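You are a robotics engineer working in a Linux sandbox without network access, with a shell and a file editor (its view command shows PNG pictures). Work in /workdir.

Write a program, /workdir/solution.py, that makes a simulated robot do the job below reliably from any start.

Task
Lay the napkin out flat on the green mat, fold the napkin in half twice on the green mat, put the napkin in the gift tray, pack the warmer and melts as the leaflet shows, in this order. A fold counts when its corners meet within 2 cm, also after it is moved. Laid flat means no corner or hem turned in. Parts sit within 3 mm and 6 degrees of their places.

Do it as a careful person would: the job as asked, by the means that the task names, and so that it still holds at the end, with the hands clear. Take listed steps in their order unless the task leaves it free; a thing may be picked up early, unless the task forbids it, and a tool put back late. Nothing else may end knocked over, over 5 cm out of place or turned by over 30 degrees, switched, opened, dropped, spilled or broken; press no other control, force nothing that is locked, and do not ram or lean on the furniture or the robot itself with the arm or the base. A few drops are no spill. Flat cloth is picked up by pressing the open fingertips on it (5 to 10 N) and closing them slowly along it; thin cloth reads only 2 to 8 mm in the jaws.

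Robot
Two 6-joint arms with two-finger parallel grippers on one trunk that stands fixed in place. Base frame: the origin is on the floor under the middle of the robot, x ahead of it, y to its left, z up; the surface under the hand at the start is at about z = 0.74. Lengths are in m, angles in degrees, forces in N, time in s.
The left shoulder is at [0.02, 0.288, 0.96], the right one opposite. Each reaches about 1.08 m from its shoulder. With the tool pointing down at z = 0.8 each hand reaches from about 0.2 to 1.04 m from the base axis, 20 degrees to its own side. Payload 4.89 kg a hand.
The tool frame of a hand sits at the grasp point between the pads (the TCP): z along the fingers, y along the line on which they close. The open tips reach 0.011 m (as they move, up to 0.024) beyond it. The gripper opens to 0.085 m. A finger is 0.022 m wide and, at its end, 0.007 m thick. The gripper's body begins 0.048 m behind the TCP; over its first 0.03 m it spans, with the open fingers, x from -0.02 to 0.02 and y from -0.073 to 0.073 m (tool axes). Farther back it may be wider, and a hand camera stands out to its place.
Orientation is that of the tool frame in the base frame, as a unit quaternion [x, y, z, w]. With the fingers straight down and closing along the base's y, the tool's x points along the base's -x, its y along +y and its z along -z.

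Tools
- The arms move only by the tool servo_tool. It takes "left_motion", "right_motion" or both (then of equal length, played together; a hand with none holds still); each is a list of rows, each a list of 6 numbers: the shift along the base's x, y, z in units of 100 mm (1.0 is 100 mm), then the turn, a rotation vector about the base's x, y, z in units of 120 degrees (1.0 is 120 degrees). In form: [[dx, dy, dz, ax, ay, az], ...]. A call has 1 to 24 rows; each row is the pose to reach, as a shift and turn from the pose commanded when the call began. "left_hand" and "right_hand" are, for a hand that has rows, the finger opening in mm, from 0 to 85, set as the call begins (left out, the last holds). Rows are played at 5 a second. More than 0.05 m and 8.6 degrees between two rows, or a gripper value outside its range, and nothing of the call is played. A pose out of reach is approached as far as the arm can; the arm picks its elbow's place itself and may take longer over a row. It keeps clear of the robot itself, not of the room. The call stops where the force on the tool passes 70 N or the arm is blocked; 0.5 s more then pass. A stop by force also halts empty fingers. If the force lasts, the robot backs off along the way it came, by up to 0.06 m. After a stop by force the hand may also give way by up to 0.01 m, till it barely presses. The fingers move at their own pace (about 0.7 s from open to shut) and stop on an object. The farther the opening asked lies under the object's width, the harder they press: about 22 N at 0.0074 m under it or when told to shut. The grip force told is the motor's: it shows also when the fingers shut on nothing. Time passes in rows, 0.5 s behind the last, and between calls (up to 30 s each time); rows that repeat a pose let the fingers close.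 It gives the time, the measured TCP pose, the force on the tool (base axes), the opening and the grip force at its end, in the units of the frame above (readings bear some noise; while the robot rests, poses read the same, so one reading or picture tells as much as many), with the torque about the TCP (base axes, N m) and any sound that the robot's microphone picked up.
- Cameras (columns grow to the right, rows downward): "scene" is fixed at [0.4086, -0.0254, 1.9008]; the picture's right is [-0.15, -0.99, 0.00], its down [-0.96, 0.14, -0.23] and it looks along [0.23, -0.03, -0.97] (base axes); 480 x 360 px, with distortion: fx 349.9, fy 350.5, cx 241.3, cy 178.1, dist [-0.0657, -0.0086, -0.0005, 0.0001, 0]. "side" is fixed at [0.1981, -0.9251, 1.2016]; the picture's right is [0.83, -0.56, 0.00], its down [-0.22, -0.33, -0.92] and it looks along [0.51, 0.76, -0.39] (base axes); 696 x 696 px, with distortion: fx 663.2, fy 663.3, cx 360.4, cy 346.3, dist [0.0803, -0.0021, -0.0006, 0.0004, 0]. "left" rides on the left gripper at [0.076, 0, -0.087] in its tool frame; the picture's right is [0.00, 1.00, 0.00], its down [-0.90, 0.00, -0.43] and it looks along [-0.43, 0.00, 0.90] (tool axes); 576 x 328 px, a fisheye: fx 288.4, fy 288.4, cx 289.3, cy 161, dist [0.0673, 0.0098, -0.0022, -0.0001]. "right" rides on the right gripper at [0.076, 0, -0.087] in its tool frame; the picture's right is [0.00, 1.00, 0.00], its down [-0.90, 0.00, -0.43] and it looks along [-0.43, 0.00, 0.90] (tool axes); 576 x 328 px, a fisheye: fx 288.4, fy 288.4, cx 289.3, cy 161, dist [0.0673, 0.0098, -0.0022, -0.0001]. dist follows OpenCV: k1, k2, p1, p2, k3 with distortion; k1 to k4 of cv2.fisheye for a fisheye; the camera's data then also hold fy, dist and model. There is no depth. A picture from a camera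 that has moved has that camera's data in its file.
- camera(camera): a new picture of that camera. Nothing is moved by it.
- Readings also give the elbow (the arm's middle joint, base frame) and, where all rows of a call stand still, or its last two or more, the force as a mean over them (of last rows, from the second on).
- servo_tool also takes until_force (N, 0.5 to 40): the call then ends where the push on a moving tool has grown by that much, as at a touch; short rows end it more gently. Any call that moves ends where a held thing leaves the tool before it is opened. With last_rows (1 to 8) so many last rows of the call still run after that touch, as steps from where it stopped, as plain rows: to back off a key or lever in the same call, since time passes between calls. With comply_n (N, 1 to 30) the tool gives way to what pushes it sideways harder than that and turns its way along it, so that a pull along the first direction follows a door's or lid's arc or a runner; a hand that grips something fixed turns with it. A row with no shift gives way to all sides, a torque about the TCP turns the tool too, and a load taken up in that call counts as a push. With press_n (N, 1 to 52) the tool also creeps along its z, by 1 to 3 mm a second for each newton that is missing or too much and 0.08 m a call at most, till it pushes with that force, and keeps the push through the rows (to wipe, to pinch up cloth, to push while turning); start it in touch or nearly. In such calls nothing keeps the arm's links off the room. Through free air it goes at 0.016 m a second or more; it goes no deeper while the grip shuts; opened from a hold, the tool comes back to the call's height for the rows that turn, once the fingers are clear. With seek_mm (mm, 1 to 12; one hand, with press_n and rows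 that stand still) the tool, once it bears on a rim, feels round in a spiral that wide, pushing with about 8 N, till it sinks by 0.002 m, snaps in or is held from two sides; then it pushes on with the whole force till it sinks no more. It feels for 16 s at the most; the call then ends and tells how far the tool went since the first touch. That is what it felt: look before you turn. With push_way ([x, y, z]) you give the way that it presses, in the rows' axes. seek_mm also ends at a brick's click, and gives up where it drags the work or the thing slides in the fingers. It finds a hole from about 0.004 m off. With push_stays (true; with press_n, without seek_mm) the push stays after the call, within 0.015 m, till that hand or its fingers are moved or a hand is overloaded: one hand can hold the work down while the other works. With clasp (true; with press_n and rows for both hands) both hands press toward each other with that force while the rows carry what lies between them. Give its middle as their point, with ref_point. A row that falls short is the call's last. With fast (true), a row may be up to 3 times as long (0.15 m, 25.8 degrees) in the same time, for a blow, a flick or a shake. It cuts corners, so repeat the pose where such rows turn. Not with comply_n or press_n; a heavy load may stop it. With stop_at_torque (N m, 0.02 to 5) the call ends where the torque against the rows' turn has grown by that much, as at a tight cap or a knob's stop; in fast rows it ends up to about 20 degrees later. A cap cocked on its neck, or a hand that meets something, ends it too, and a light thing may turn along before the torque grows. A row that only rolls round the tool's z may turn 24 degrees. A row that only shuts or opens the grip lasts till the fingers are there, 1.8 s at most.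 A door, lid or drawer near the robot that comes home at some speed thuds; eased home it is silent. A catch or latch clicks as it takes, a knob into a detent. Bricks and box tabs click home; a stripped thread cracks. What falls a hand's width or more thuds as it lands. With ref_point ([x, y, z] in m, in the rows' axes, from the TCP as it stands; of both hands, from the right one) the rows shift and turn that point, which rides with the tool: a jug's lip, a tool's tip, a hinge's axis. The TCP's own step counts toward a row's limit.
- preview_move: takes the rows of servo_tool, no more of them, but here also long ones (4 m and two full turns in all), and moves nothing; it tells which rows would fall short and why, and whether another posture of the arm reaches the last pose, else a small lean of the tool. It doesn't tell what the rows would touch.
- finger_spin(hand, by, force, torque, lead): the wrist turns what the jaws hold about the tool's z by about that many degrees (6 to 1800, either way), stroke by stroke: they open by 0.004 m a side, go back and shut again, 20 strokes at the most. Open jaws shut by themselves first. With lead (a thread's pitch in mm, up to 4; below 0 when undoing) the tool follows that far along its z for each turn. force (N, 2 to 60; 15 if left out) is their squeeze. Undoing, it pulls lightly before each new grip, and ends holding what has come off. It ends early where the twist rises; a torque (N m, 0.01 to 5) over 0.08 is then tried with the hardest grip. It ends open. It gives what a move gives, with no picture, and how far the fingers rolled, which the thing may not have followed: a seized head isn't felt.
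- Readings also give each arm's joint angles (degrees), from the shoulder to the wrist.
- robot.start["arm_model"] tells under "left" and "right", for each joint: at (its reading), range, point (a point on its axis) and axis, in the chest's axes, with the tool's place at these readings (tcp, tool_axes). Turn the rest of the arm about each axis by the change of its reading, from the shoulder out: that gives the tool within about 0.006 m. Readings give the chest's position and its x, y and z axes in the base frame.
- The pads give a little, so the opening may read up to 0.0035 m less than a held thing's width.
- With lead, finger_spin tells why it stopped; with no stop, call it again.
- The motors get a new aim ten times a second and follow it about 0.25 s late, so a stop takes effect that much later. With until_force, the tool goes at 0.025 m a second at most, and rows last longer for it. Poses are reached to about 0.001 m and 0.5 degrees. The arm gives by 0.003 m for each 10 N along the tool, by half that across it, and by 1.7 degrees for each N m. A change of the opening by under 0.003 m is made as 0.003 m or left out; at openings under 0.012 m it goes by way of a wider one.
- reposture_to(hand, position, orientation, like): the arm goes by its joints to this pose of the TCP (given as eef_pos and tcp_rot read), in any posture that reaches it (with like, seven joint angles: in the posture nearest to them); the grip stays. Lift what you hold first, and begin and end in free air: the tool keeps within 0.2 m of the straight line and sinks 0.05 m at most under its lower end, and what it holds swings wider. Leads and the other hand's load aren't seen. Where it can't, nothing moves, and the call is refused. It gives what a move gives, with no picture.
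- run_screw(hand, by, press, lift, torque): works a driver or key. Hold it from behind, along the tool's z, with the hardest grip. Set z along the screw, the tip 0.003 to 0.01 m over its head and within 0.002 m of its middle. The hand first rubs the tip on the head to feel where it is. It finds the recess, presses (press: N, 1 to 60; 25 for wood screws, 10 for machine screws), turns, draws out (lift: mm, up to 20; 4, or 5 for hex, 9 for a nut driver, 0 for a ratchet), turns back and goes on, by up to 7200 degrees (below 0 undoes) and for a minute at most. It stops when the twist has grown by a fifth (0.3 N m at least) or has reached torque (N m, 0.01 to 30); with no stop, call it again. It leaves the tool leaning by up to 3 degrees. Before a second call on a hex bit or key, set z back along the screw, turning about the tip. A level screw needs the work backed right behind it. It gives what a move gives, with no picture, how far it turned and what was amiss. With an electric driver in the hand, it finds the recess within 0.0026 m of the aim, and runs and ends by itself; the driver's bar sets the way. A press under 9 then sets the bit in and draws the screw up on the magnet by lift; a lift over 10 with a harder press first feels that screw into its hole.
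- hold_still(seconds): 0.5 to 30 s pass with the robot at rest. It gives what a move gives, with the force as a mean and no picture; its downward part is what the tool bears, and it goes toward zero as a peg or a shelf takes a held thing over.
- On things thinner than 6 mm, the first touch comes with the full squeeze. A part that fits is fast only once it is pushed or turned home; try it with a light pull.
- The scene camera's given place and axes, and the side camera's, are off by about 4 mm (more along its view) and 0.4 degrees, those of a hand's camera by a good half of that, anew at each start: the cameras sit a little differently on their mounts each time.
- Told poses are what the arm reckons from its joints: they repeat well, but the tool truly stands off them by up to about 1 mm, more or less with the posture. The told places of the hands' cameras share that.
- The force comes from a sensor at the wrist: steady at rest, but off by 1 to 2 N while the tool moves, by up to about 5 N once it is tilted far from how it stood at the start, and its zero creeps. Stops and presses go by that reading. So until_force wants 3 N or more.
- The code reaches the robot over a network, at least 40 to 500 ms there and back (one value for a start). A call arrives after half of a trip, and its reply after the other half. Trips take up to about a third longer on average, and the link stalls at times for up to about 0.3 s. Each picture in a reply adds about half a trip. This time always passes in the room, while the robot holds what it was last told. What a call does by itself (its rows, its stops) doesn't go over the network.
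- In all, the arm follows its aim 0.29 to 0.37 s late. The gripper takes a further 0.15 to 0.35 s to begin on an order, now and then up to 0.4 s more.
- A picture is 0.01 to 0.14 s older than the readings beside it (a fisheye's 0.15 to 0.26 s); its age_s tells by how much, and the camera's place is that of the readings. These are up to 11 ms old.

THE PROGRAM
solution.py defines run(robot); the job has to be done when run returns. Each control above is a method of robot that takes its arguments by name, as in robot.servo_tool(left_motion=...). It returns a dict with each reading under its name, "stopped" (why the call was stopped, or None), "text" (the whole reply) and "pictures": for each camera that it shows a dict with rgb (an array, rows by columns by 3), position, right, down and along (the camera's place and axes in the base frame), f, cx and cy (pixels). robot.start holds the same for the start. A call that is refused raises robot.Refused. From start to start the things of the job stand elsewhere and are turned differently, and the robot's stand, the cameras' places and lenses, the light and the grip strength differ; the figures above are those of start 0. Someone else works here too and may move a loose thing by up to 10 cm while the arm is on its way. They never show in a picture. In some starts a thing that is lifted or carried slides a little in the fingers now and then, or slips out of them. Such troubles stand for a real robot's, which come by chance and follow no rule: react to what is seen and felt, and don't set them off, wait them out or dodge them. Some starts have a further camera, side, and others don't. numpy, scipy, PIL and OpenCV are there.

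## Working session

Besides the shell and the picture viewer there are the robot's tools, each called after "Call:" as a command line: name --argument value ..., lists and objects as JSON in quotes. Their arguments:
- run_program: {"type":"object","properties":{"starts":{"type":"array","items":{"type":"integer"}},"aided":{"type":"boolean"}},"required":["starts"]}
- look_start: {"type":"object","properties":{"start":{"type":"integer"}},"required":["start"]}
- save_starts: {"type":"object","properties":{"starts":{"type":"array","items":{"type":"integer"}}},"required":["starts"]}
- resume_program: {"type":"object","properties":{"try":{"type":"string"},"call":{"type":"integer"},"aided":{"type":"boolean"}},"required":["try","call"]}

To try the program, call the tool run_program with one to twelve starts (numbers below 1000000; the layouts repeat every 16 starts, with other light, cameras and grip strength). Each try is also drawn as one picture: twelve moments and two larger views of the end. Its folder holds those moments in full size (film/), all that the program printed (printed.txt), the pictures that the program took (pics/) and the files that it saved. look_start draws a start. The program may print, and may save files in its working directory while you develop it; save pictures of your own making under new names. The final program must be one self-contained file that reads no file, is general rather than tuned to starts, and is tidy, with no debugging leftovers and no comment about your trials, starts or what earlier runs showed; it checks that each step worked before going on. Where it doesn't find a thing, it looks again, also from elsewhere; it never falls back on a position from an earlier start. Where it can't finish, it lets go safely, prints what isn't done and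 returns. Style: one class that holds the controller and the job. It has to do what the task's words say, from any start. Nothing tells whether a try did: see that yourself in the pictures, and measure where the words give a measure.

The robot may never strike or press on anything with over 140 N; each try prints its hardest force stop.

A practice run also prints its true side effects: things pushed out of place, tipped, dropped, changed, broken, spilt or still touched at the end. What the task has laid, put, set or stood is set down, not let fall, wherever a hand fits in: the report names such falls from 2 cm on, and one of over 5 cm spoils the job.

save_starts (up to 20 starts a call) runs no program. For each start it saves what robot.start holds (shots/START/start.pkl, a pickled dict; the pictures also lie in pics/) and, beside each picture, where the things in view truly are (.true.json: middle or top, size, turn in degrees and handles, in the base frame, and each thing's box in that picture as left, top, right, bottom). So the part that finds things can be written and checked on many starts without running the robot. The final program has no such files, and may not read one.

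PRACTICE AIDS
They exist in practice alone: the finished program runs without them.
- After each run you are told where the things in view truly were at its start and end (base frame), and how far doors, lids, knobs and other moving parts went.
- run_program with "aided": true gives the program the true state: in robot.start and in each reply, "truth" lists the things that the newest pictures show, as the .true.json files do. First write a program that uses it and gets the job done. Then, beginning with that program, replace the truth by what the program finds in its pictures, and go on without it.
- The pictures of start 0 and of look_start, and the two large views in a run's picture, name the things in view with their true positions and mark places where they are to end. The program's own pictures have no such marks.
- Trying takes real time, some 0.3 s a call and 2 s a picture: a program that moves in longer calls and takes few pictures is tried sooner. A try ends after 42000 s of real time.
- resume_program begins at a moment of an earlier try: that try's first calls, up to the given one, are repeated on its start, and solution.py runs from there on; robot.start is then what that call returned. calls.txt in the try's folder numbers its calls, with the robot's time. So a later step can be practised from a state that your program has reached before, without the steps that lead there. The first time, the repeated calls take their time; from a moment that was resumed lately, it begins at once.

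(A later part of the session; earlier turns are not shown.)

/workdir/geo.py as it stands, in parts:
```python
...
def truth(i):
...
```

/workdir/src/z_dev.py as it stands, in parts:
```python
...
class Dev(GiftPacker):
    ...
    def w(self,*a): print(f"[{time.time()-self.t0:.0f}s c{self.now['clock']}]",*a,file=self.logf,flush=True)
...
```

```bash
cd /workdir && cat > sw2.py <<'P'
import sys,re,json,ast,glob,numpy as np
for d in sorted(glob.glob(sys.argv[1]+'_*')):
    L=open(d+'/log.txt').read().split('\n')
    if not any('stowed' in l for l in L): continue
    T=[json.loads(l) for l in open(d+'/truth.txt')]
    mat=np.array(T[-1]['mat'])
    tr=[t for r in T for t in (r['truth'] or []) if t['name']=='gift tray']
    print('==',d,'mat',mat.round(4), 'tray', [ (np.round((np.array(t.get('centre',t.get('top'))[:2])-mat)*1000).tolist()) for t in (tr[0],tr[-1])] if tr else None)
    i1=[i for i,l in enumerate(L) if 'stowed' in l][0]
    i0=[i for i,l in enumerate(L[:i1]) if 'GATE mat' in l][-1]
    last=''
    for l in L[i0-1:i1+1]:
        m=re.findall(r'\|([lr]) \[([^\]]*)\]\[[^\]]*\] F\[([^\]]*)\] w(\S+)',l)
        if m: last=' '.join(f"{h}{np.round((np.array(eval(p))-[*mat,.763])*1000).astype(int).tolist()} w{w}" for h,p,f,w in m)
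        if re.search(r'\] N\d+',l) and 'top ' in l:
            print(l.split('] ',1)[1].split('TRUE')[0][:14].ljust(14), l.split('top ')[1][5:], last)
P
python3 sw2.py runs/051
```

```text
== runs/051_start88 mat [0.648 0.15 ] tray [[-113.0, -357.0], [-66.0, -357.0]]
N28 stagger sh  [[180, 63, 12], [171, 67, 1], [168, 78, 4], [168, 69, 10]] 
N29 SEEN 2 0.2  [[180, 63, 12], [171, 67, 1], [168, 78, 4], [168, 69, 10]] 
N30 ends [[22.  [[180, 63, 12], [171, 67, 1], [168, 78, 4], [168, 69, 10]] l[51, 22, 46] w0.07 r[90, -115, 45] w0.0704
N31 swept 0.01  [[182, 64, 12], [174, 67, 1], [170, 79, 4], [171, 70, 9]] l[78, 31, 4] w0.01 r[115, -104, 4] w0.0064
N32 swung 0.00  [[-178, -21, 12], [-182, -22, 1], [-194, -22, 3], [-185, -26, 8]] l[-180, -136, 9] w0.0096 r[-38, -137, 8] w0.0036
N33 over        [[-179, -194, 5], [-184, -198, 1], [-195, -196, 4], [-186, -198, 8]] l[-181, -296, 58] w0.0096 r[-39, -297, 58] w0.0036
N34 landed      [[-182, -272, 31], [-189, -271, 19], [-197, -271, 22], [-188, -275, 27]] l[-181, -386, 28] w0.0096 r[-38, -386, 26] w0.0036
N35 unpleated   [[-185, -278, 30], [-189, -274, 19], [-197, -273, 22], [-189, -278, 25]] l[-181, -408, 26] w0.0536 r[-39, -409, 25] w0.0545
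N36 stagger sh  [[-185, -278, 30], [-189, -274, 19], [-197, -273, 22], [-189, -278, 25]] r[-132, -347, 197] w0.0853
N37 stowed 0.0  [[-185, -278, 30], [-189, -274, 19], [-197, -273, 22], [-189, -278, 25]] r[-131, -236, 187] w0.0853
== runs/051_start89 mat [0.796 0.248] tray [[-111.0, -355.0], [-64.0, -355.0]]
N23 stagger sh  [[135, 21, 5], [146, 14, 7], [135, 12, 1], [141, 6, 1]] 
N24 SEEN 2 0.2  [[135, 21, 5], [146, 14, 7], [135, 12, 1], [141, 6, 1]] 
N25 ends [[-20  [[135, 21, 5], [146, 14, 7], [135, 12, 1], [141, 6, 1]] l[7, -3, 46] w0.0707 r[5, -146, 45] w0.0703
N26 swept 0.00  [[131, 24, 5], [146, 14, 11], [136, 12, 1], [143, 5, 1]] l[38, -2, 3] w0.0046 r[36, -142, 3] w0.0066
N27 swung 0.00  [[-204, -40, 4], [-195, -26, 9], [-192, -36, 1], [-185, -27, 1]] l[-180, -133, 8] w0.0038 r[-39, -135, 8] w0.0032
N28 over        [[-207, -222, 8], [-199, -208, 1], [-195, -224, 2], [-189, -214, 1]] l[-180, -294, 57] w0.0038 r[-38, -294, 56] w0.0032
N29 landed      [[-208, -291, 24], [-200, -277, 30], [-196, -288, 19], [-189, -276, 19]] l[-180, -383, 27] w0.0038 r[-38, -384, 26] w0.0035
N30 unpleated   [[-208, -290, 24], [-200, -276, 29], [-196, -288, 19], [-189, -276, 19]] l[-179, -408, 27] w0.0539 r[-39, -408, 24] w0.0542
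N31 stagger sh  [[-208, -290, 24], [-200, -276, 29], [-196, -288, 19], [-189, -276, 19]] r[-132, -344, 197] w0.0851
N32 stowed 0.0  [[-208, -290, 24], [-200, -276, 29], [-196, -288, 19], [-189, -276, 19]] r[-131, -234, 188] w0.0851
== runs/051_start91 mat [0.75 0.15] tray [[-115.0, -357.0], [-68.0, -357.0]]
N21 stagger sh [[177, 53, 1], [190, 35, 12], [184, 31, 15], [152, 29, 1]] 
N22 SEEN 2 0.2 [[177, 53, 1], [190, 35, 12], [184, 31, 15], [152, 29, 1]] 
N23 ends [[29. [[177, 53, 1], [190, 35, 12], [184, 31, 15], [152, 29, 1]] l[55, 38, 45] w0.07 r[41, -104, 45] w0.0704
N24 swept 0.01  [[182, 57, 1], [196, 41, 12], [191, 37, 14], [158, 32, 1]] l[82, 36, 4] w0.0112 r[74, -105, 3] w0.0071
N25 swung 0.01  [[-195, -21, 6], [-177, -13, 20], [-179, -22, 17], [-171, -44, 1]] l[-183, -136, 9] w0.0109 r[-40, -137, 8] w0.0041
N26 over        [[-196, -193, 2], [-179, -183, 7], [-182, -194, 6], [-173, -218, 1]] l[-183, -296, 57] w0.0109 r[-40, -297, 56] w0.0041
N27 landed      [[-200, -270, 25], [-184, -265, 38], [-186, -272, 29], [-189, -260, 19]] l[-183, -386, 28] w0.0109 r[-41, -386, 28] w0.0044
N28 unpleated   [[-204, -278, 24], [-188, -273, 37], [-190, -278, 27], [-193, -268, 19]] l[-185, -408, 27] w0.0537 r[-41, -410, 25] w0.0544
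N29 stagger sh  [[-204, -278, 24], [-188, -273, 37], [-190, -278, 27], [-193, -268, 19]] r[-134, -347, 198] w0.0853
N30 stowed 0.0  [[-204, -278, 24], [-188, -273, 37], [-190, -278, 27], [-193, -268, 19]] r[-134, -236, 186] w0.0853
== runs/051_start93 mat [0.648 0.25 ] tray [[-113.0, -357.0], [-66.0, -357.0]]
N21 stagger sh  [[155, 6, 3], [157, 13, 4], [160, 9, 11], [154, 8, 12]] 
N22 SEEN 2 0.6  [[155, 6, 3], [157, 13, 4], [160, 9, 11], [154, 8, 12]] 
N23 ends [[-5.  [[155, 6, 3], [157, 13, 4], [160, 9, 11], [154, 8, 12]] l[20, 9, 45] w0.0704 r[3, -132, 45] w0.0704
N24 swept 0.00 [[163, 3, 3], [165, 9, 4], [167, 5, 11], [158, 7, 13]] l[49, 6, 3] w0.0099 r[33, -133, 2] w0.0088
N25 swung 0.00  [[-186, -13, 3], [-192, -12, 4], [-186, -10, 12], [-190, -25, 9]] l[-181, -137, 10] w0.0044 r[-39, -138, 8] w0.0061
N26 over        [[-191, -194, 2], [-196, -191, 3], [-189, -187, 6], [-193, -202, 9]] l[-181, -297, 57] w0.0044 r[-40, -297, 57] w0.0061
N27 landed      [[-193, -264, 22], [-197, -262, 23], [-188, -260, 30], [-191, -275, 29]] l[-181, -386, 27] w0.0044 r[-39, -387, 27] w0.0061
N28 unpleated   [[-192, -263, 21], [-194, -262, 22], [-185, -259, 28], [-188, -274, 28]] l[-181, -411, 27] w0.0544 r[-39, -410, 26] w0.0541
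N29 stagger sh  [[-192, -263, 21], [-194, -262, 22], [-185, -259, 28], [-188, -274, 28]] r[-132, -346, 197] w0.0847
N30 stowed 0.0  [[-192, -263, 21], [-194, -262, 22], [-185, -259, 28], [-188, -274, 28]] r[-134, -238, 187] w0.0847
== runs/051_start94 mat [0.698 0.246] tray [[-113.0, -353.0], [-66.0, -353.0]]
N28 stagger sh  [[155, 11, 7], [146, 18, 1], [151, 23, 3], [151, 21, 8]] 
N29 SEEN 2 0.3  [[155, 11, 7], [146, 18, 1], [151, 23, 3], [151, 21, 8]] 
N30 ends [[-5.  [[155, 11, 7], [146, 18, 1], [151, 23, 3], [151, 21, 8]] l[19, 13, 45] w0.0704 r[7, -127, 45] w0.0704
N31 swept 0.01  [[154, 14, 8], [147, 20, 1], [152, 24, 3], [151, 23, 9]] l[42, 13, 3] w0.0108 r[34, -128, 2] w0.0048
N32 swung 0.00  [[-187, -17, 7], [-194, -19, 1], [-199, -16, 3], [-197, -17, 7]] l[-182, -132, 10] w0.0096 r[-40, -133, 9] w0.0044
N33 over        [[-186, -190, 11], [-185, -177, 1], [-190, -177, 3], [-188, -178, 4]] l[-184, -292, 57] w0.0096 r[-41, -293, 56] w0.0044
N34 landed      [[-187, -268, 29], [-181, -249, 36], [-191, -252, 22], [-189, -254, 26]] l[-183, -382, 28] w0.0096 r[-40, -382, 27] w0.0044
N35 unpleated   [[-183, -269, 28], [-177, -249, 35], [-187, -252, 22], [-185, -254, 26]] l[-184, -403, 28] w0.0544 r[-41, -406, 25] w0.0544
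N36 stagger sh  [[-183, -269, 28], [-177, -249, 35], [-187, -252, 22], [-185, -254, 26]] r[-134, -342, 198] w0.0852
N37 stowed 0.0  [[-183, -269, 28], [-177, -249, 35], [-187, -252, 22], [-185, -254, 26]] r[-134, -232, 187] w0.0852
== runs/051_start97 mat [0.798 0.15 ] tray [[-113.0, -357.0], [-66.0, -357.0]]
N32 stagger sh [[135, 41, 1], [125, 44, 3], [156, 45, 13], [137, 47, 15]] 
N33 SEEN 2 0.1 [[135, 41, 1], [125, 44, 3], [156, 45, 13], [137, 47, 15]] 
N34 ends [[-20 [[135, 41, 1], [125, 44, 3], [156, 45, 13], [137, 47, 15]] l[8, 7, 45] w0.0706 r[30, -133, 45] w0.0706
N35 swept 0.01  [[140, 39, 1], [131, 42, 3], [162, 42, 13], [143, 45, 15]] l[40, 12, 3] w0.0104 r[63, -126, 2] w0.0032
N36 swung 0.00  [[-187, -22, 1], [-193, -35, 3], [-178, 0, 12], [-190, -26, 16]] l[-183, -137, 9] w0.0097 r[-41, -138, 9] w0.0029
N37 over        [[-192, -192, 1], [-196, -209, 6], [-178, -176, 11], [-192, -198, 9]] l[-182, -297, 57] w0.0097 r[-41, -297, 56] w0.0029
N38 landed      [[-189, -253, 28], [-197, -283, 22], [-177, -253, 37], [-193, -276, 33]] l[-183, -387, 28] w0.0097 r[-40, -386, 27] w0.0029
N39 unpleated   [[-188, -252, 26], [-198, -287, 21], [-178, -254, 35], [-195, -282, 33]] l[-183, -408, 27] w0.0536 r[-41, -412, 26] w0.054
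N40 stagger sh  [[-188, -252, 26], [-198, -287, 21], [-178, -254, 35], [-195, -282, 33]] r[-134, -348, 197] w0.0853
N41 stowed 0.0  [[-188, -252, 26], [-198, -287, 21], [-178, -254, 35], [-195, -282, 33]] r[-134, -237, 187] w0.085
```

```bash
cd /workdir && cat fq2.py; python3 fq2.py runs/051
```

```text
import re,glob,sys,numpy as np,ast
for d in sorted(glob.glob(sys.argv[1]+'_*')):
    L=open(d+'/log.txt').read().split('\n'); order=None; done=0; out=[]
    for l in L:
        m=re.match(r'\[\d+s c([\d.]+)\] N(\d+) (.*?) ?(area [\d.]+)? ?TRUE open (\S+) top (\S+) (\[\[.*\]\])',l)
        if not m: continue
        t=m.group(3); C=np.array(ast.literal_eval(m.group(7)))
        f=lambda C:''.join('(%d,%d,%d)'%tuple(c) for c in C)
        if t.startswith('SEEN 0'):
            i=np.argsort(C[:,0]); n=i[:2][np.argsort(C[i[:2],1])]; fa=i[2:][np.argsort(C[i[2:],1])]; order=[fa[0],fa[1],n[1],n[0]]; done=0
        elif order is not None and not done and t.startswith(('SEEN 1','swept','opened','stroked','SEEN 2','ends','brushed','down')):
            out.append(f'  N{m.group(2)} {t[:20] if not t.startswith("ends") else "ends "+str(np.round(ast.literal_eval(t[5:])[2:]).astype(int).tolist()) if "None" not in t else t[:5]:32s} '+f(C[order]))
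            done=t.startswith('SEEN 2')
    if out: print('==',d[-7:],L[0].split('VAR')[-1]); print('\n'.join(out))
== start88 [6s c2.3]    servo_tool {'left_motion': 7}  |l [0.5299, 0.4177, 1.0003][0.0, 0.0, -0.0] F[0.3, -0.4, 0.0] w0.0853 g0.1
  N18 SEEN 1 0.3 0.3 0.2 0             (138,47,2)(143,52,5)(-192,51,1)(-196,46,2)
  N19 ends [[-192, 49], [-193, -110]]  (138,47,2)(143,52,5)(-192,51,1)(-196,46,2)
  N20 swept 0.0024 0.002               (137,49,1)(139,58,5)(-158,43,14)(-158,43,2)
  N22 ends [[135, 61], [144, -101]]    (137,49,1)(137,61,5)(53,44,76)(53,43,64)
  N23 ends [[135, 62], [147, -99]]     (137,49,1)(137,61,5)(76,52,47)(76,51,35)
  N24 down                             (148,52,3)(146,64,7)(107,54,26)(107,54,14)
  N25 opened                           (148,53,1)(147,65,5)(118,51,30)(87,46,28)
  N26 brushed                          (165,66,2)(162,77,5)(158,65,17)(160,53,17)
  N27 brushed                          (171,67,1)(168,78,4)(168,69,11)(192,56,30)
  N29 SEEN 2 0.2 0.2 0.6 1             (171,67,1)(168,78,4)(168,69,10)(180,63,12)
== start89 [6s c2.3]    servo_tool {'left_motion': 7}  |l [0.6797, 0.5159, 1.0005][-0.0, -0.0, -0.0] F[-0.3, -0.2, -0.2] w0.0851 g0.1
  N13 SEEN 1 0.2 0.1 0.4 0             (144,12,1)(137,19,1)(-189,17,8)(-191,21,4)
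  N14 ends [[-191, 20], [-198, -136]]  (144,12,1)(137,19,1)(-189,17,8)(-191,21,4)
  N15 swept 0.0032 0.0032              (141,4,1)(135,11,1)(-158,9,18)(-157,16,14)
  N17 ends [[136, 12], [134, -148]]    (141,4,1)(135,11,1)(48,3,79)(48,11,75)
  N18 ends [[138, 10], [132, -148]]    (141,4,1)(135,11,1)(77,4,50)(78,11,46)
  N19 down                             (145,2,1)(139,8,1)(110,2,29)(110,9,25)
  N20 opened                           (141,5,1)(135,11,1)(129,3,26)(114,21,15)
  N21 brushed                          (140,6,1)(134,12,1)(146,14,8)(134,21,5)
  N22 brushed                          (141,6,1)(135,12,1)(146,14,7)(135,21,5)
  N24 SEEN 2 0.2 0.1 1.1 0             (141,6,1)(135,12,1)(146,14,7)(135,21,5)
== start90 [7s c2.4]    servo_tool {'left_motion': 7}  |l [0.6293, 0.4218, 0.9997][0.0, -0.0, -0.0] F[0.0, -0.4, -0.1] w0.0853 g0.1
  N25 SEEN 1 0.3 0.2 0.3 0             (140,44,5)(140,50,9)(-190,50,8)(-195,44,8)
  N26 ends [[-194, 48], [-194, -112]]  (140,44,5)(140,50,9)(-190,50,8)(-195,44,8)
  N27 swept 0.0085 0.002               (140,45,5)(139,51,8)(-164,41,28)(-163,31,20)
  N29 ends [[142, 52], [143, -110]]    (139,45,5)(139,51,8)(51,43,90)(52,30,79)
  N30 ends [[142, 52], [144, -112]]    (139,45,5)(139,51,8)(81,44,62)(81,31,50)
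  N31 down                             (143,48,5)(141,54,9)(111,44,41)(111,31,29)
  N32 opened                           (142,48,5)(141,53,9)(136,53,21)(129,26,14)
  N33 brushed                          (144,50,1)(143,55,4)(141,57,7)(157,30,5)
  N34 brushed                          (144,50,1)(143,55,4)(141,57,7)(157,31,6)
== start91 [7s c2.2]    servo_tool {'left_motion': 6}  |l [0.6318, 0.42, 1.0][0.0, 0.0, -0.0] F[0.0, 0.2, 0.3] w0.0853 g0.0
  N11 SEEN 1 0.3 0.2 0.3 1             (114,27,1)(141,50,1)(-191,51,5)(-191,47,1)
  N12 ends [[-188, 52], [-188, -110]]  (114,27,1)(141,50,1)(-191,51,5)(-191,47,1)
  N13 swept 0.0024 0.0082              (114,27,1)(141,50,1)(-153,45,11)(-153,41,10)
  N15 ends [[141, 49], [148, -114]]    (113,25,1)(139,47,1)(50,38,73)(50,34,72)
  N16 ends [[140, 50], [148, -117]]    (113,25,1)(138,48,1)(82,41,44)(83,37,43)
  N17 down                             (123,27,1)(142,57,13)(112,41,23)(113,37,22)
  N18 opened                           (123,27,1)(143,57,9)(119,38,27)(127,35,24)
  N19 brushed                          (151,28,1)(174,54,5)(175,37,24)(170,33,21)
  N20 brushed                          (152,29,1)(177,53,1)(190,35,12)(184,31,15)
  N22 SEEN 2 0.2 0.1 0.5 1             (152,29,1)(177,53,1)(190,35,12)(184,31,15)
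== start93 [6s c2.3]    servo_tool {'left_motion': 6}  |l [0.5299, 0.5159, 1.0003][-0.0, 0.0, -0.0] F[0.2, 0.0, -0.3] w0.0853 g0.0
  N11 SEEN 1 0.3 0.2 0.3 0             (137,13,5)(138,19,11)(-193,22,2)(-196,19,1)
  N12 ends [[-194, 24], [-200, -139]]  (137,13,5)(138,19,11)(-193,22,2)(-196,19,1)
  N13 swept 0.0116 0.0037              (136,12,5)(137,17,11)(-163,20,1)(-164,15,1)
  N15 ends [[136, 15], [134, -144]]    (137,11,5)(138,17,12)(50,15,64)(47,4,56)
  N16 ends [[137, 14], [136, -144]]    (137,11,5)(138,17,12)(73,13,36)(70,2,28)
  N17 down                             (153,7,5)(155,12,11)(105,12,15)(101,1,8)
  N18 opened                           (154,7,4)(154,12,12)(116,5,35)(114,1,34)
  N19 brushed                          (155,6,3)(157,13,4)(160,8,11)(153,8,14)
  N20 brushed                          (155,6,3)(157,13,4)(160,9,11)(154,8,12)
  N22 SEEN 2 0.6 0.2 0.1 0             (155,6,3)(157,13,4)(160,9,11)(154,8,12)
== start94 [7s c2.4]    servo_tool {'left_motion': 7}  |l [0.5657, 0.5143, 1.0004][0.0, 0.0, -0.0] F[0.0, -0.6, -0.1] w0.0852 g0.2
  N18 SEEN 1 0.2 0.2 0.3 0             (138,18,2)(142,24,5)(-190,21,1)(-193,13,7)
  N19 ends [[-192, 19], [-196, -138]]  (138,18,2)(142,24,5)(-190,21,1)(-193,13,7)
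  N20 swept 0.008 0.0084               (133,20,2)(137,26,5)(-158,8,12)(-158,12,9)
  N22 ends [[134, 26], [138, -136]]    (131,22,2)(135,27,5)(52,7,77)(52,11,73)
  N23 ends [[134, 25], [138, -137]]    (131,22,2)(135,27,6)(75,13,47)(74,17,43)
  N24 down                             (134,21,2)(137,26,5)(107,14,26)(108,18,21)
  N25 opened                           (134,21,2)(137,26,5)(117,19,18)(121,18,20)
  N26 brushed                          (146,18,2)(151,23,4)(152,21,4)(154,11,10)
  N27 brushed                          (146,18,1)(151,23,3)(151,21,8)(155,11,7)
  N29 SEEN 2 0.3 0.1 0.2 0             (146,18,1)(151,23,3)(151,21,8)(155,11,7)
== start95 [5s c1.9]    servo_tool {'left_motion': 5}  |l [0.6801, 0.4261, 1.0001][0.0, 0.0, -0.0] F[0.0, -0.3, 0.1] w0.0853 g0.0
  N11 SEEN 1 0.4 0.2 0.1 0             (142,45,3)(132,53,1)(-198,49,16)(-190,41,1)
  N12 ends [[-197, 52], [-197, -109]]  (142,45,3)(132,53,1)(-198,49,16)(-190,41,1)
  N13 swept 0.0088 0.0023              (141,33,3)(131,40,2)(-164,48,31)(-164,38,1)
  N15 ends [[136, 40], [134, -126]]    (140,33,3)(130,40,2)(49,43,89)(8,4,7)
  N16 ends [[138, 39], [136, -126]]    (140,34,3)(130,40,2)(74,38,62)(20,6,3)
  N17 down                             (139,42,3)(128,48,2)(109,36,41)(31,-4,4)
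  N18 opened                           (138,43,3)(128,48,1)(134,44,3)(31,-3,4)
  N19 brushed                          (139,44,2)(128,48,1)(137,44,2)(36,-11,3)
  N20 brushed                          (139,44,2)(128,48,1)(136,45,2)(36,-11,4)
  N32 SEEN 1 0.1 0.1 0.2 0             (145,44,1)(133,46,10)(-197,53,5)(-189,50,1)
  N33 ends [[-196, 50], [-194, -110]]  (145,44,1)(133,46,10)(-197,53,5)(-189,50,1)
  N34 swept 0.0021 0.0023              (142,37,1)(130,38,10)(-161,38,14)(-165,42,0)
  N36 ends [[142, 40], [138, -124]]    (141,37,1)(129,38,10)(56,32,76)(-38,-71,12)
  N37 ends [[143, 39], [140, -125]]    (141,38,1)(129,39,10)(82,29,48)(-25,-74,14)
  N38 down                             (139,48,1)(126,47,11)(114,28,26)(4,-94,14)
  N39 opened                           (139,49,1)(128,47,8)(137,38,16)(2,-94,13)
  N40 brushed                          (138,52,1)(128,50,6)(142,44,6)(8,-96,13)
  N41 brushed                          (137,56,1)(127,53,6)(142,48,7)(19,-102,13)
== start96 [6s c2.2]    servo_tool {'left_motion': 6}  |l [0.576, 0.3667, 0.9999][0.0, 0.0, -0.0] F[0.9, -0.5, 0.5] w0.085 g0.0
  N15 SEEN 1 0.2 0.2 0.1 0             (147,46,4)(135,51,11)(-190,51,10)(-189,47,1)
  N16 ends [[-190, 52], [-191, -110]]  (147,46,4)(135,51,11)(-190,51,10)(-189,47,1)
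  N17 swept 0.0023 0.002               (141,46,4)(128,51,10)(-155,49,11)(-155,40,7)
  N19 ends [[136, 51], [140, -110]]    (141,46,4)(128,51,10)(54,44,74)(55,35,69)
  N20 ends [[137, 49], [140, -110]]    (141,46,4)(128,52,10)(77,48,44)(77,39,39)
  N21 down                             (145,46,4)(131,50,16)(109,47,23)(109,38,19)
  N22 opened                           (145,46,4)(136,49,14)(112,45,37)(95,34,20)
  N23 brushed                          (165,45,3)(159,50,5)(176,49,13)(163,41,12)
  N24 brushed                          (165,45,2)(159,50,3)(181,49,7)(168,44,10)
== start97 [6s c2.2]    servo_tool {'left_motion': 7}  |l [0.6762, 0.4186, 0.9997][0.0, -0.0, -0.0] F[0.3, -0.3, 0.0] w0.0853 g0.1
  N22 SEEN 1 0.1 1.2 0.3 0             (132,35,1)(124,36,10)(-209,19,7)(-203,19,1)
  N23 ends [[-209, 18], [-191, -134]]  (132,35,1)(124,36,10)(-209,19,7)(-203,19,1)
  N24 swept 0.0032 0.004               (131,36,1)(119,39,11)(-175,25,7)(-174,23,0)
  N26 ends [[126, 39], [135, -121]]    (131,36,1)(120,39,11)(39,33,69)(39,30,61)
  N27 ends [[129, 38], [134, -120]]    (131,36,1)(120,39,10)(66,38,40)(67,34,32)
  N28 down                             (135,36,1)(123,40,9)(99,40,18)(99,36,11)
  N29 opened                           (135,36,1)(124,39,10)(107,38,29)(101,39,21)
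  N30 brushed                          (135,38,1)(125,42,3)(154,40,15)(138,44,15)
  N31 brushed                          (135,41,1)(125,44,3)(156,45,13)(137,47,15)
  N33 SEEN 2 0.1 0.2 1.1 0             (135,41,1)(125,44,3)(156,45,13)(137,47,15)
== start99 [6s c2.3]    servo_tool {'left_motion': 7}  |l [0.5258, 0.3728, 1.0002][0.0, 0.0, -0.0] F[0.7, -0.3, 0.6] w0.0852 g0.0
  N13 SEEN 1 0.7 0.2 0.2 0             (138,44,2)(142,50,10)(-190,50,2)(-197,44,6)
  N14 ends [[-196, 50], [-197, -112]]  (138,44,2)(142,50,10)(-190,50,2)(-197,44,6)
  N15 swept 0.008 0.002                (133,43,2)(136,49,11)(-164,38,8)(-164,35,4)
  N17 ends [[136, 52], [138, -114]]    (131,45,2)(134,52,11)(51,39,66)(-83,-85,3)
  N18 ends [[136, 52], [139, -113]]    (131,45,2)(134,52,11)(75,37,38)(-67,-87,1)
  N19 down                             (132,48,3)(134,54,12)(105,37,17)(-39,-105,12)
  N20 opened                           (132,48,2)(134,54,9)(127,35,19)(-54,-103,2)
  N21 brushed                          (136,52,1)(137,60,5)(137,45,12)(-3,-137,9)
  N22 brushed                          (134,56,1)(134,64,5)(137,50,12)(42,-159,10)
```

```bash
cd /workdir && python3 fq2.py runs/050 | grep -v "ends\|opened" | cut -c1-110; python3 fq2.py runs/037 | grep  "==\|swept\|SEEN"| cut -c1-110
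```

```text
== start66 [5s c1.9]    servo_tool {'left_motion': 5}  |l [0.6252, 0.4155, 1.0][0.0, 0.0, -0.0] F[0.3, -0.4, 0
  N13 SEEN 1 0.2 0.2 0.2 0             (139,38,1)(142,43,1)(-188,53,4)(-192,47,1)
  N15 swept 0.0081 0.0088              (139,38,1)(142,43,1)(-152,43,24)(-157,46,4)
  N19 down                             (141,40,1)(144,44,1)(110,38,34)(106,39,9)
  N21 brushed                          (151,39,1)(157,46,1)(147,40,6)(146,39,17)
  N22 brushed                          (151,39,1)(157,46,1)(147,40,6)(147,39,17)
  N23 brushed                          (151,39,1)(157,46,1)(148,40,6)(147,39,17)
  N24 SEEN 2 0.5 0.2 0.5 0             (151,39,1)(157,46,1)(148,40,6)(147,39,17)
== start70 [7s c2.3]    servo_tool {'left_motion': 7}  |l [0.6279, 0.5662, 1.0003][-0.0, 0.0, -0.0] F[0.2, -0.
  N11 SEEN 1 0.7 0.4 0.2 1             (143,8,1)(125,17,1)(-211,-13,7)(-191,-3,1)
  N13 swept 0.002 0.0023               (137,0,1)(118,8,1)(-176,-9,10)(-182,1,0)
  N17 down                             (141,10,1)(122,16,1)(103,3,23)(-35,-111,26)
  N19 brushed                          (140,15,1)(120,20,1)(134,13,3)(13,-76,9)
  N20 brushed                          (139,16,1)(120,20,1)(134,14,3)(14,-76,9)
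  N21 brushed                          (139,16,1)(120,21,1)(134,15,4)(14,-76,9)
  N22 SEEN 2 0.1 0.2 0.1 1             (139,16,1)(120,21,1)(134,15,4)(14,-76,9)
== start71 [7s c2.3]    servo_tool {'left_motion': 7}  |l [0.5783, 0.4179, 1.0001][-0.0, 0.0, -0.0] F[0.7, -0.
  N18 SEEN 1 0.6 0.1 0.2 0             (134,50,1)(140,55,7)(-192,48,9)(-196,42,7)
  N20 swept 0.0072 0.0096              (134,50,1)(140,55,6)(-165,41,25)(-159,34,13)
  N24 down                             (156,46,1)(163,50,7)(107,45,42)(106,36,26)
  N26 brushed                          (157,46,1)(164,49,4)(141,48,3)(144,42,4)
  N27 brushed                          (159,45,1)(165,49,4)(142,48,3)(145,43,4)
  N28 brushed                          (159,45,1)(165,49,4)(142,48,3)(145,43,4)
  N29 SEEN 2 0.4 0.2 0.2 0             (159,45,1)(165,49,4)(142,48,3)(145,43,4)
== start72 [7s c2.3]    servo_tool {'left_motion': 7}  |l [0.5256, 0.4178, 1.0][-0.0, -0.0, -0.0] F[0.1, -0.5,
  N9 SEEN 1 0.4 0.2 0.3 0             (142,45,1)(142,52,1)(-192,48,4)(-190,46,1)
  N11 swept 0.0099 0.0027              (141,39,1)(141,46,1)(-160,37,32)(-159,49,2)
  N15 down                             (146,45,1)(145,52,1)(105,39,41)(101,35,9)
  N17 brushed                          (146,45,1)(145,52,1)(136,50,6)(79,33,4)
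  N18 brushed                          (146,45,1)(145,52,1)(136,50,6)(79,32,4)
  N19 brushed                          (146,45,1)(145,52,1)(136,50,6)(79,30,4)
  N20 SEEN 2 0.2 0.3 0.4 0             (146,45,1)(145,52,1)(136,50,6)(79,30,4)
== start73 [7s c2.7]    servo_tool {'left_motion': 9}  |l [0.6776, 0.5209, 1.0005][0.0, 0.0, -0.0] F[-0.3, -0.
  N11 SEEN 1 0.3 0.4 0.2 1             (133,26,13)(147,8,6)(-182,21,5)(-199,18,6)
  N13 swept 0.0065 0.0024              (133,15,13)(146,-4,6)(-163,18,17)(-162,12,22)
  N17 down                             (144,20,12)(161,4,6)(104,18,26)(104,9,36)
  N19 brushed                          (136,34,5)(157,22,4)(121,29,3)(127,28,3)
  N20 brushed                          (130,37,3)(154,28,4)(117,29,3)(130,32,3)
  N21 brushed                          (124,38,4)(150,35,4)(113,28,3)(131,35,3)
== start75 [7s c2.3]    servo_tool {'left_motion': 7}  |l [0.6221, 0.4165, 0.9998][0.0, -0.0, -0.0] F[0.0, -0.
  N13 SEEN 1 0.1 0.2 0.7 1             (144,42,2)(149,10,17)(-170,52,8)(-191,49,4)
  N15 swept 0.0024 0.0024              (140,31,2)(141,1,17)(-152,51,25)(-152,41,0)
  N19 down                             (162,30,2)(164,-2,17)(109,38,38)(107,28,14)
  N21 brushed                          (177,39,3)(188,12,11)(163,39,1)(158,28,24)
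  N22 brushed                          (196,39,2)(211,14,4)(183,39,1)(193,31,15)
  N23 brushed                          (203,46,2)(221,24,4)(191,45,1)(203,38,15)
  N24 SEEN 2 0.3 0.4 0.7 1             (203,46,2)(221,24,4)(191,45,1)(203,38,15)
== start77 [6s c2.2]    servo_tool {'left_motion': 7}  |l [0.5377, 0.522, 1.0003][0.0, 0.0, -0.0] F[0.2, -0.8,
  N11 SEEN 1 1.2 0.3 0.4 1             (138,13,1)(126,20,8)(-207,-1,8)(-196,12,7)
  N13 swept 0.0031 0.0024              (134,15,1)(121,22,8)(-172,-9,16)(-174,10,1)
  N17 down                             (150,9,1)(141,15,10)(102,-1,30)(101,17,14)
  N19 brushed                          (165,16,1)(154,21,5)(152,10,9)(131,19,20)
  N20 brushed                          (164,23,1)(153,27,4)(158,18,4)(132,21,21)
  N21 brushed                          (163,28,1)(151,31,4)(158,25,3)(133,23,23)
== start83 [6s c1.8]    servo_tool {'left_motion': 5}  |l [0.5502, 0.3698, 1.0005][0.0, 0.0, -0.0] F[0.3, 0.0,
  N13 SEEN 1 1.0 0.1 0.2 0             (137,45,3)(140,51,5)(-188,50,11)(-194,44,13)
  N15 swept 0.002 0.0044               (137,45,3)(141,51,5)(-162,46,29)(-162,34,17)
  N19 down                             (138,45,3)(142,50,7)(105,46,42)(105,34,30)
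  N21 brushed                          (136,48,1)(140,52,2)(135,52,3)(130,53,8)
  N22 brushed                          (137,47,1)(141,52,2)(137,51,3)(132,55,7)
  N23 brushed                          (138,47,1)(141,52,2)(137,51,3)(134,54,8)
  N24 SEEN 2 0.3 0.5 0.2 0             (138,47,1)(141,52,2)(137,51,3)(134,54,8)
== start85 [8s c2.4]    servo_tool {'left_motion': 8}  |l [0.6763, 0.514, 0.9999][0.0, 0.0, -0.0] F[-0.4, 0.1,
  N22 SEEN 1 0.3 0.3 0.3 0             (141,15,2)(146,24,3)(-187,24,2)(-191,18,1)
  N24 swept 0.0023 0.0044              (138,13,2)(143,22,3)(-157,14,28)(-156,21,0)
  N28 down                             (150,10,4)(155,18,8)(111,12,41)(111,18,13)
  N30 brushed                          (151,12,1)(156,20,2)(152,17,5)(144,21,9)
  N31 brushed                          (154,11,1)(159,19,2)(155,17,5)(154,20,7)
  N32 brushed                          (154,12,1)(159,19,2)(155,17,5)(154,20,7)
  N33 SEEN 2 0.5 0.3 0.1 0             (154,12,1)(159,19,2)(155,17,5)(154,20,7)
== start86 [7s c2.5]    servo_tool {'left_motion': 7}  |l [0.6238, 0.5744, 1.0002][0.0, 0.0, -0.0] F[-0.1, -0.
  N11 SEEN 1 0.2 0.2 0.1 0             (147,15,7)(138,23,5)(-195,23,5)(-187,21,3)
  N13 swept 0.0047 0.004               (144,12,7)(135,20,4)(-163,21,9)(-163,17,0)
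  N17 down                             (141,31,7)(129,34,4)(105,17,22)(9,-86,24)
  N19 brushed                          (140,33,6)(128,36,3)(133,24,6)(26,-98,18)
  N20 brushed                          (140,33,6)(128,36,3)(133,24,6)(26,-98,18)
  N21 brushed                          (140,33,6)(128,36,4)(134,24,6)(26,-98,18)
  N22 SEEN 2 0.3 0.2 0.1 0             (140,33,6)(128,36,4)(134,24,6)(26,-98,18)
== start87 [7s c2.4]    servo_tool {'left_motion': 8}  |l [0.5744, 0.4199, 0.9996][0.0, 0.0, -0.0] F[-0.3, -0.
  N11 SEEN 1 1.1 0.3 0.3 0             (141,44,10)(129,52,10)(-206,17,1)(-193,37,2)
  N13 swept 0.0024 0.0024              (135,35,10)(123,42,11)(-165,11,6)(-166,14,21)
  N17 down                             (138,53,10)(125,56,11)(101,8,20)(100,11,35)
  N19 brushed                          (138,55,10)(127,58,8)(149,27,11)(139,31,6)
  N20 brushed                          (132,61,9)(121,61,7)(148,34,11)(136,38,5)
  N21 brushed                          (128,63,9)(117,63,7)(146,38,11)(135,42,6)
  N22 SEEN 2 0.4 0.2 1.8 0             (128,63,9)(117,63,7)(146,38,11)(135,42,6)
== start64  0.033 0.056
  N23 SEEN 1 0.2 0.1 0.3 0             (148,44,1)(141,51,1)(-188,51,7)(-186,42,1)
  N26 SEEN 1 0.1 0.2 0.4 0             (148,44,1)(141,51,1)(-188,51,7)(-186,42,1)
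  N29 SEEN 1 0.1 0.2 0.3 0             (148,44,1)(141,51,1)(-188,51,7)(-186,42,1)
  N31 swept 0.0036 0.0028              (144,38,2)(137,44,1)(-156,24,21)(-152,30,15)
  N37 SEEN 2 0.1 0.2 1.3 0             (158,30,1)(152,37,1)(176,26,9)(146,39,10)
== start65  0.044 0.056
  N11 SEEN 1 0.3 0.2 0.3 0             (148,37,1)(140,50,4)(-192,49,7)(-186,49,1)
  N13 swept 0.0023 0.0023              (147,38,1)(139,50,3)(-167,36,9)(-161,38,3)
  N19 SEEN 2 0.5 0.3 0.8 1             (147,40,1)(140,51,2)(151,41,21)(138,43,12)
== start66  0.033 0.076
  N11 SEEN 1 0.2 0.2 0.2 0             (143,46,1)(142,53,1)(-194,53,3)(-191,48,1)
  N13 swept 0.0029 0.0021              (137,47,1)(133,57,1)(-157,39,6)(-157,35,1)
  N19 SEEN 2 0.7 0.2 0.8 1             (131,46,1)(126,56,2)(144,47,14)(133,41,8)
== start69  0.044 0.056
  N14 SEEN 1 0.2 0.1 0.2 0             (134,16,1)(133,23,3)(-193,12,7)(-200,10,5)
  N16 swept 0.0027 0.0032              (131,15,1)(129,23,3)(-177,4,15)(-183,1,9)
  N22 SEEN 2 0.4 0.3 1.0 0             (131,17,1)(129,24,1)(128,25,16)(130,21,16)
== start70  0.033 0.076
  N11 SEEN 1 0.2 0.2 0.2 0             (150,14,2)(138,21,1)(-193,23,4)(-187,21,1)
  N13 swept 0.0023 0.0032              (145,19,2)(133,26,1)(-159,7,23)(-165,12,1)
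  N19 SEEN 2 0.3 0.3 1.2 1             (139,26,1)(127,31,2)(149,21,3)(128,21,17)
== start71  0.044 0.076
  N11 SEEN 1 0.1 0.4 0.2 0             (143,41,7)(139,52,6)(-194,54,4)(-189,51,1)
  N13 swept 0.0024 0.0032              (138,39,7)(133,51,6)(-174,48,14)(-169,40,1)
  N19 SEEN 2 0.5 0.4 0.9 0             (135,40,3)(131,51,1)(148,46,4)(118,36,22)
== start72  0.033 0.056
  N11 SEEN 1 0.2 0.2 0.2 0             (139,42,1)(141,49,7)(-194,52,3)(-195,45,1)
  N13 swept 0.0027 0.0087              (137,44,1)(139,51,7)(-154,39,40)(-158,31,11)
  N19 SEEN 2 0.5 0.2 0.3 0             (150,39,1)(152,46,1)(155,42,5)(136,31,18)
== start73  0.044 0.056
  N11 SEEN 1 0.1 0.2 0.2 0             (147,15,1)(137,21,1)(-195,22,10)(-189,19,2)
  N13 swept 0.0027 0.0036              (143,9,1)(133,15,1)(-172,2,9)(-171,6,1)
  N19 SEEN 2 0.3 0.4 0.3 1             (132,14,1)(122,20,1)(152,6,5)(134,14,13)
== start74  0.033 0.076
  N17 SEEN 1 0.4 0.1 0.1 0             (139,51,1)(139,53,1)(-189,49,18)(-193,48,3)
  N19 swept 0.0033 0.0026              (133,49,1)(133,51,1)(-170,37,18)(-164,44,0)
  N25 SEEN 2 0.1 0.3 0.6 0             (145,40,1)(145,41,2)(164,28,5)(156,23,17)
== start75  0.044 0.076
  N11 SEEN 1 0.2 0.0 0.2 0             (113,5,1)(140,52,13)(-194,51,3)(-191,48,1)
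  N13 swept 0.0024 0.0024              (108,3,1)(132,47,16)(-181,24,12)(-158,31,9)
  N19 SEEN 2 0.3 0.2 0.8 0             (108,12,1)(135,48,2)(161,36,11)(147,31,11)
```

```bash
cd /workdir && python3 fq2.py runs/034 | grep  "==\|swept\|SEEN"| cut -c1-110; python3 fq2.py runs/033 | grep  "==\|swept\|SEEN"| cut -c1-110; cat src/run21.py src/run24.py; sed -n '/def sweep/,/def stow/p' old/d_cloth_037.py
```

```text
== start52  0.012 0.019 0.06
  N23 SEEN 1 0.6 0.7 0.3 0             (145,13,9)(123,1,10)(-196,1,17)(-188,16,2)
  N25 swept 0.0025 0.0032              (141,10,9)(119,-1,10)(-162,3,29)(-159,21,0)
== start53  0.02 0.019 0.06
  N12 SEEN 1 0.3 0.1 0.2 0             (146,10,1)(144,16,6)(-189,23,3)(-188,19,2)
  N14 swept 0.0097 0.0036              (145,12,1)(144,18,6)(-154,12,4)(-151,18,3)
  N20 SEEN 2 0.3 0.3 0.7 0             (143,17,1)(141,22,2)(140,17,19)(123,16,12)
== start54  0.012 0.033 0.06
  N18 SEEN 1 0.4 0.1 0.3 0             (141,13,1)(146,19,3)(-183,18,11)(-191,18,1)
  N20 swept 0.0049 0.0065              (137,16,1)(138,25,4)(-158,2,32)(-160,13,4)
  N22 SEEN 1 0.6 0.5 0.5 0             (135,14,1)(136,24,4)(-186,8,19)(-186,13,1)
  N24 swept 0.0032 0.0029              (133,10,1)(134,19,4)(-153,4,28)(-155,0,28)
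  N30 SEEN 2 1.6 0.5 0.8 0             (137,8,1)(138,18,1)(129,17,3)(133,22,7)
== start55  0.02 0.033 0.06
  N23 SEEN 1 0.3 0.1 0.2 0             (143,48,1)(144,52,7)(-186,48,6)(-191,45,3)
  N25 swept 0.0087 0.0015              (142,40,1)(142,44,7)(-164,41,27)(-156,34,11)
  N27 SEEN 1 0.3 0.7 0.2 0             (142,40,1)(142,44,7)(-188,47,9)(-184,38,7)
  N29 swept 0.0029 0.0                 (135,30,1)(135,34,7)(-159,43,17)(-152,35,11)
  N31 SEEN 1 0.8 1.0 0.2 0             (135,30,1)(135,34,7)(-180,48,13)(-177,41,1)
  N33 swept 0.0029 0.0015              (134,29,1)(134,33,8)(-149,43,13)(-141,39,11)
== start56  0.012 0.019 0.05
  N15 SEEN 1 0.2 0.2 0.2 0             (139,46,2)(139,52,7)(-193,53,7)(-196,44,1)
  N17 swept 0.0042 0.0042              (134,51,2)(134,56,7)(-159,40,6)(-159,34,8)
  N19 SEEN 1 1.1 0.4 0.2 0             (134,51,3)(135,56,7)(-180,42,1)(-171,35,1)
  N21 swept 0.0046 0.0027              (134,51,3)(135,56,7)(-146,34,2)(-146,33,6)
  N27 SEEN 2 0.4 0.1 0.8 0             (139,46,1)(140,50,3)(148,43,24)(122,41,18)
== start57  0.02 0.019 0.05
  N24 SEEN 1 0.6 0.3 0.4 0             (133,16,1)(134,21,10)(-194,12,1)(-202,11,1)
  N26 swept 0.0032 0.0027              (126,18,2)(127,23,10)(-166,8,10)(-166,10,1)
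  N32 SEEN 2 0.2 0.3 1.1 1             (136,18,1)(137,23,6)(135,13,17)(111,13,25)
== start58  0.012 0.033 0.05
  N12 SEEN 1 0.2 0.3 0.3 2             (126,45,12)(153,33,1)(-176,52,4)(-195,48,1)
  N14 swept 0.0024 0.0032              (125,41,12)(152,28,1)(-165,45,14)(-158,36,28)
  N20 SEEN 2 0.2 0.2 0.4 0             (123,36,2)(152,26,1)(137,50,4)(139,49,8)
== start60  0.012 0.019 0.06
  N12 SEEN 1 0.5 0.1 0.3 1             (146,11,1)(137,19,1)(-188,22,1)(-185,19,1)
  N14 swept 0.0031 0.0029              (142,9,1)(132,17,1)(-157,23,9)(-156,17,2)
  N20 SEEN 2 0.3 0.2 0.6 0             (142,9,1)(133,17,1)(146,21,8)(134,12,14)
== start62  0.012 0.033 0.06
  N13 SEEN 1 0.2 0.1 0.2 0             (141,18,1)(143,22,6)(-193,25,1)(-192,23,1)
  N15 swept 0.0049 0.0038              (140,11,1)(142,15,7)(-163,22,5)(-161,19,1)
  N21 SEEN 2 0.7 0.2 0.2 0             (138,16,1)(138,19,2)(137,18,9)(132,17,16)
== start63  0.02 0.033 0.06
  N15 SEEN 1 0.6 0.1 0.1 0             (138,50,3)(141,49,16)(-190,51,2)(-200,46,3)
  N17 swept 0.0032 0.0067              (135,51,3)(138,50,16)(-166,36,23)(-177,36,1)
  N23 SEEN 2 0.5 0.1 0.6 1             (130,54,1)(133,55,9)(141,45,4)(137,44,11)
== start32  two False steps [] iron True
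  N15 SEEN 1 0.2 0.1 0.9 1             (156,28,1)(145,42,1)(-187,52,10)(-173,46,6)
  N17 swept 0.002 0.002                (154,29,1)(137,46,1)(-150,49,1)(-161,34,0)
  N23 SEEN 2 0.2 0.5 0.2 0             (160,29,1)(144,47,1)(149,48,14)(137,32,8)
== start33  two True steps [] iron True
  N13 SEEN 1 0.5 0.3 0.2 0             (138,49,1)(128,43,2)(-192,52,4)(-195,49,5)
  N15 swept 0.0075 0.0031              (134,45,1)(124,39,2)(-164,41,15)(-162,48,5)
  N21 SEEN 2 0.4 0.2 0.3 0             (143,44,1)(144,39,1)(142,32,13)(137,40,12)
== start35  two True steps [0.033, 0.023, 0.013] iron True
  N11 SEEN 1 0.2 0.1 0.5 1             (136,19,1)(160,13,3)(-172,50,8)(-179,48,8)
  N13 swept 0.0091 0.0034              (136,19,1)(159,14,3)(-145,44,28)(-146,39,23)
  N19 SEEN 2 0.3 0.1 0.3 0             (139,24,1)(162,21,2)(157,35,4)(152,27,6)
== start36  two False steps [] iron False
  N13 SEEN 1 0.7 0.2 0.2 0             (140,17,1)(141,23,1)(-193,17,1)(-194,13,1)
  N15 swept 0.006 0.0076               (140,16,1)(141,21,1)(-156,8,19)(-158,10,10)
  N21 SEEN 2 0.3 0.2 0.3 0             (151,12,1)(151,17,1)(144,11,5)(145,8,14)
== start38  two False steps [0.033, 0.023, 0.013] iron False
  N11 SEEN 1 0.2 0.2 0.1 0             (146,9,1)(137,19,1)(-192,22,10)(-184,16,2)
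  N13 swept 0.0023 0.0057              (146,9,1)(137,19,1)(-156,22,7)(-158,13,0)
  N19 SEEN 2 0.3 0.4 0.4 0             (144,11,1)(135,22,1)(145,21,6)(130,15,16)
== start39  two True steps [0.033, 0.023, 0.013] iron False
  N23 SEEN 1 0.3 0.1 0.1 0             (142,43,6)(131,46,14)(-196,52,6)(-191,47,1)
== start40  two False steps [] iron True
  N20 SEEN 1 0.5 0.1 0.3 0             (146,42,3)(143,48,8)(-186,48,10)(-187,49,7)
  N22 swept 0.0023 0.0029              (143,35,3)(139,40,8)(-153,38,15)(-152,41,10)
  N28 SEEN 2 0.4 0.2 0.1 0             (142,33,1)(139,37,6)(134,37,9)(123,30,5)
== start45  two True steps [] iron False
  N13 SEEN 1 2.0 0.2 0.3 0             (151,17,2)(134,21,9)(-198,9,4)(-176,31,1)
  N15 swept 0.0025 0.0027              (146,18,1)(127,22,9)(-160,3,1)(-148,19,0)
  N21 SEEN 2 0.1 0.6 0.6 0             (150,25,1)(135,29,6)(111,-6,8)(114,8,15)
== start46  two False steps [0.033, 0.023, 0.013] iron False
  N20 SEEN 1 0.1 0.1 0.2 0             (110,-32,1)(153,10,1)(-181,19,2)(-180,12,2)
  N22 swept 0.0028 0.0024              (110,-32,1)(150,12,1)(-144,14,2)(-145,5,1)
  N28 SEEN 2 0.4 0.5 0.4 0             (129,-38,0)(157,15,1)(141,3,20)(129,-12,23)
def run(robot):
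    c=Dev(robot); c.fits=[]; j=start_no(); c.CAP=4500
    c.SMOOTH=(0.012,0.02)[j%2]; c.FOLD_INSET=(0.019,0.033)[j//2%2]; c.DEEP,c.TILT=((0.05,3.3),(0.06,2.9))[j//4%2]
    c.w('VAR',c.SMOOTH,c.FOLD_INSET,c.DEEP)
    try: c.work()
    except TimeoutError: print('cap')
def run(robot):
    c=Dev(robot); c.fits=[]; j=start_no(); c.CAP=5400
    c.FOLD_INSET=(0.033,0.044)[j%2]; c.DEEP,c.TILT=((0.056,2.4),(0.076,1.9))[j//2%2]
    c.w('VAR',c.FOLD_INSET,c.DEEP)
    try: c.work()
    except TimeoutError: print('cap')
    def sweep(self, cloth, openings, tilt, inset, span):
        """Pin the napkin with one finger of each hand and sweep all layers of its near edge up against that finger.

        The left hand stands `inset` from the edge's left end. Returns where the two ends lay, or None.
        """
        ends = np.array([corner["tip"] for corner in self.corners(cloth)[:2]])

        def at(up):
            line = heading(ends[1] - ends[0])
            middle = ends[0] + (inset + span / 2) * unit(line) + (openings[0] / 2 - 0.008) * unit(line + 90)
            return self.side_by_side(middle, up, line, span, tilt, openings[0])

        if self.go({hand: [self.raised(hand, 0.86), pose] for hand, pose in at(0.05).items()},
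                   grip=dict.fromkeys(HANDS, 1000 * openings[0])):
            return None
        ends = self.ends_seen(ends, heading(ends[1] - ends[0]) + 90)
        if ends is None or self.go(at(0.003), 0.15):
            return None
        self.bear_down(HANDS, 5)
        for opening in [*openings[1:], 0.0]:
            self.with_inner_fingers_still(opening, press_n=5)
        self.stay(HANDS, 3)
        empty = self.empty(HANDS)
        self.note(f"swept {self.width('left')} {self.width('right')}", shot=True)
        return None if empty else ends

    def turn_over(self, cloth):
        """The second fold: carry the near end over to the far one and stroke its hems out."""
        far = np.array([corner["tip"] for corner in self.corners(cloth)[:1:-1]])
        near = self.sweep(cloth, [0.044], 3, self.FOLD_INSET, 0.152 - self.FOLD_INSET)
        if near is None:
            return False
        start, span, line = self.grip_middle(), self.span(), heading(near[1] - near[0])
        from_left = (start - near[0]) @ unit(line)

        def lifted(ahead, up):
            return self.side_by_side(start + ahead * unit(line + 90), up, line, span)

        def landed(ahead, up, opening=0.0, wider=0.0):
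            way = heading(far[1] - far[0])
            middle = far[0] + (from_left - wider / 2) * unit(way) + (ahead - 0.033) * unit(way + 90)
            return self.side_by_side(middle, up, way, span + wider, 0.0, opening)

        if not self.carry([lifted(0.01, 0.025), lifted(0.04, 0.06), lifted(0.09, 0.1)], 0.16):
            return False
        below = self.see_cloth(self.look("left"))
        self.note("lifted", below)
        if below is not None and (((below["outline"] - near[0]) @ unit(line + 90)) < 0.045).sum() > 40:
            self.carry([lifted(0.04, 0.06), lifted(0.01, 0.025), lifted(0.0, 0.008)], 0.16)
            return False
        for stations in ([lifted(0.15, 0.11), landed(-0.05, 0.075)], None):
            if not self.carry(stations or [landed(-0.018, 0.035)], 0.16):
                return False
            again = self.ends_seen(far, heading(far[1] - far[0]) - 90)
            far = far if again is None else again
        if not self.carry([landed(0.0, 0.008)], 0.1):
            return False
        self.go(landed(0.0, 0.008, 0.04), grip=dict.fromkeys(HANDS, 40))
        self.note("opened", shot=True)
        out = self.FOLD_INSET - 0.009
        self.carry([landed(ahead, up, 0.04, share * out) for ahead, up, share in
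                    ((0.016, 0.01, 0.0), (0.024, 0.022, 0.3), (0.035, 0.02, 0.7), (0.042, 0.013, 0.9), (0.046, 0.006, 1.0))], 0.06)
        self.bear_down(HANDS, 3)
        self.note("stroked", shot=True)
        self.carry([landed(0.046, 0.05, 0.04, out)], 0.1)
        return True

    def stow(self, cloth):
```

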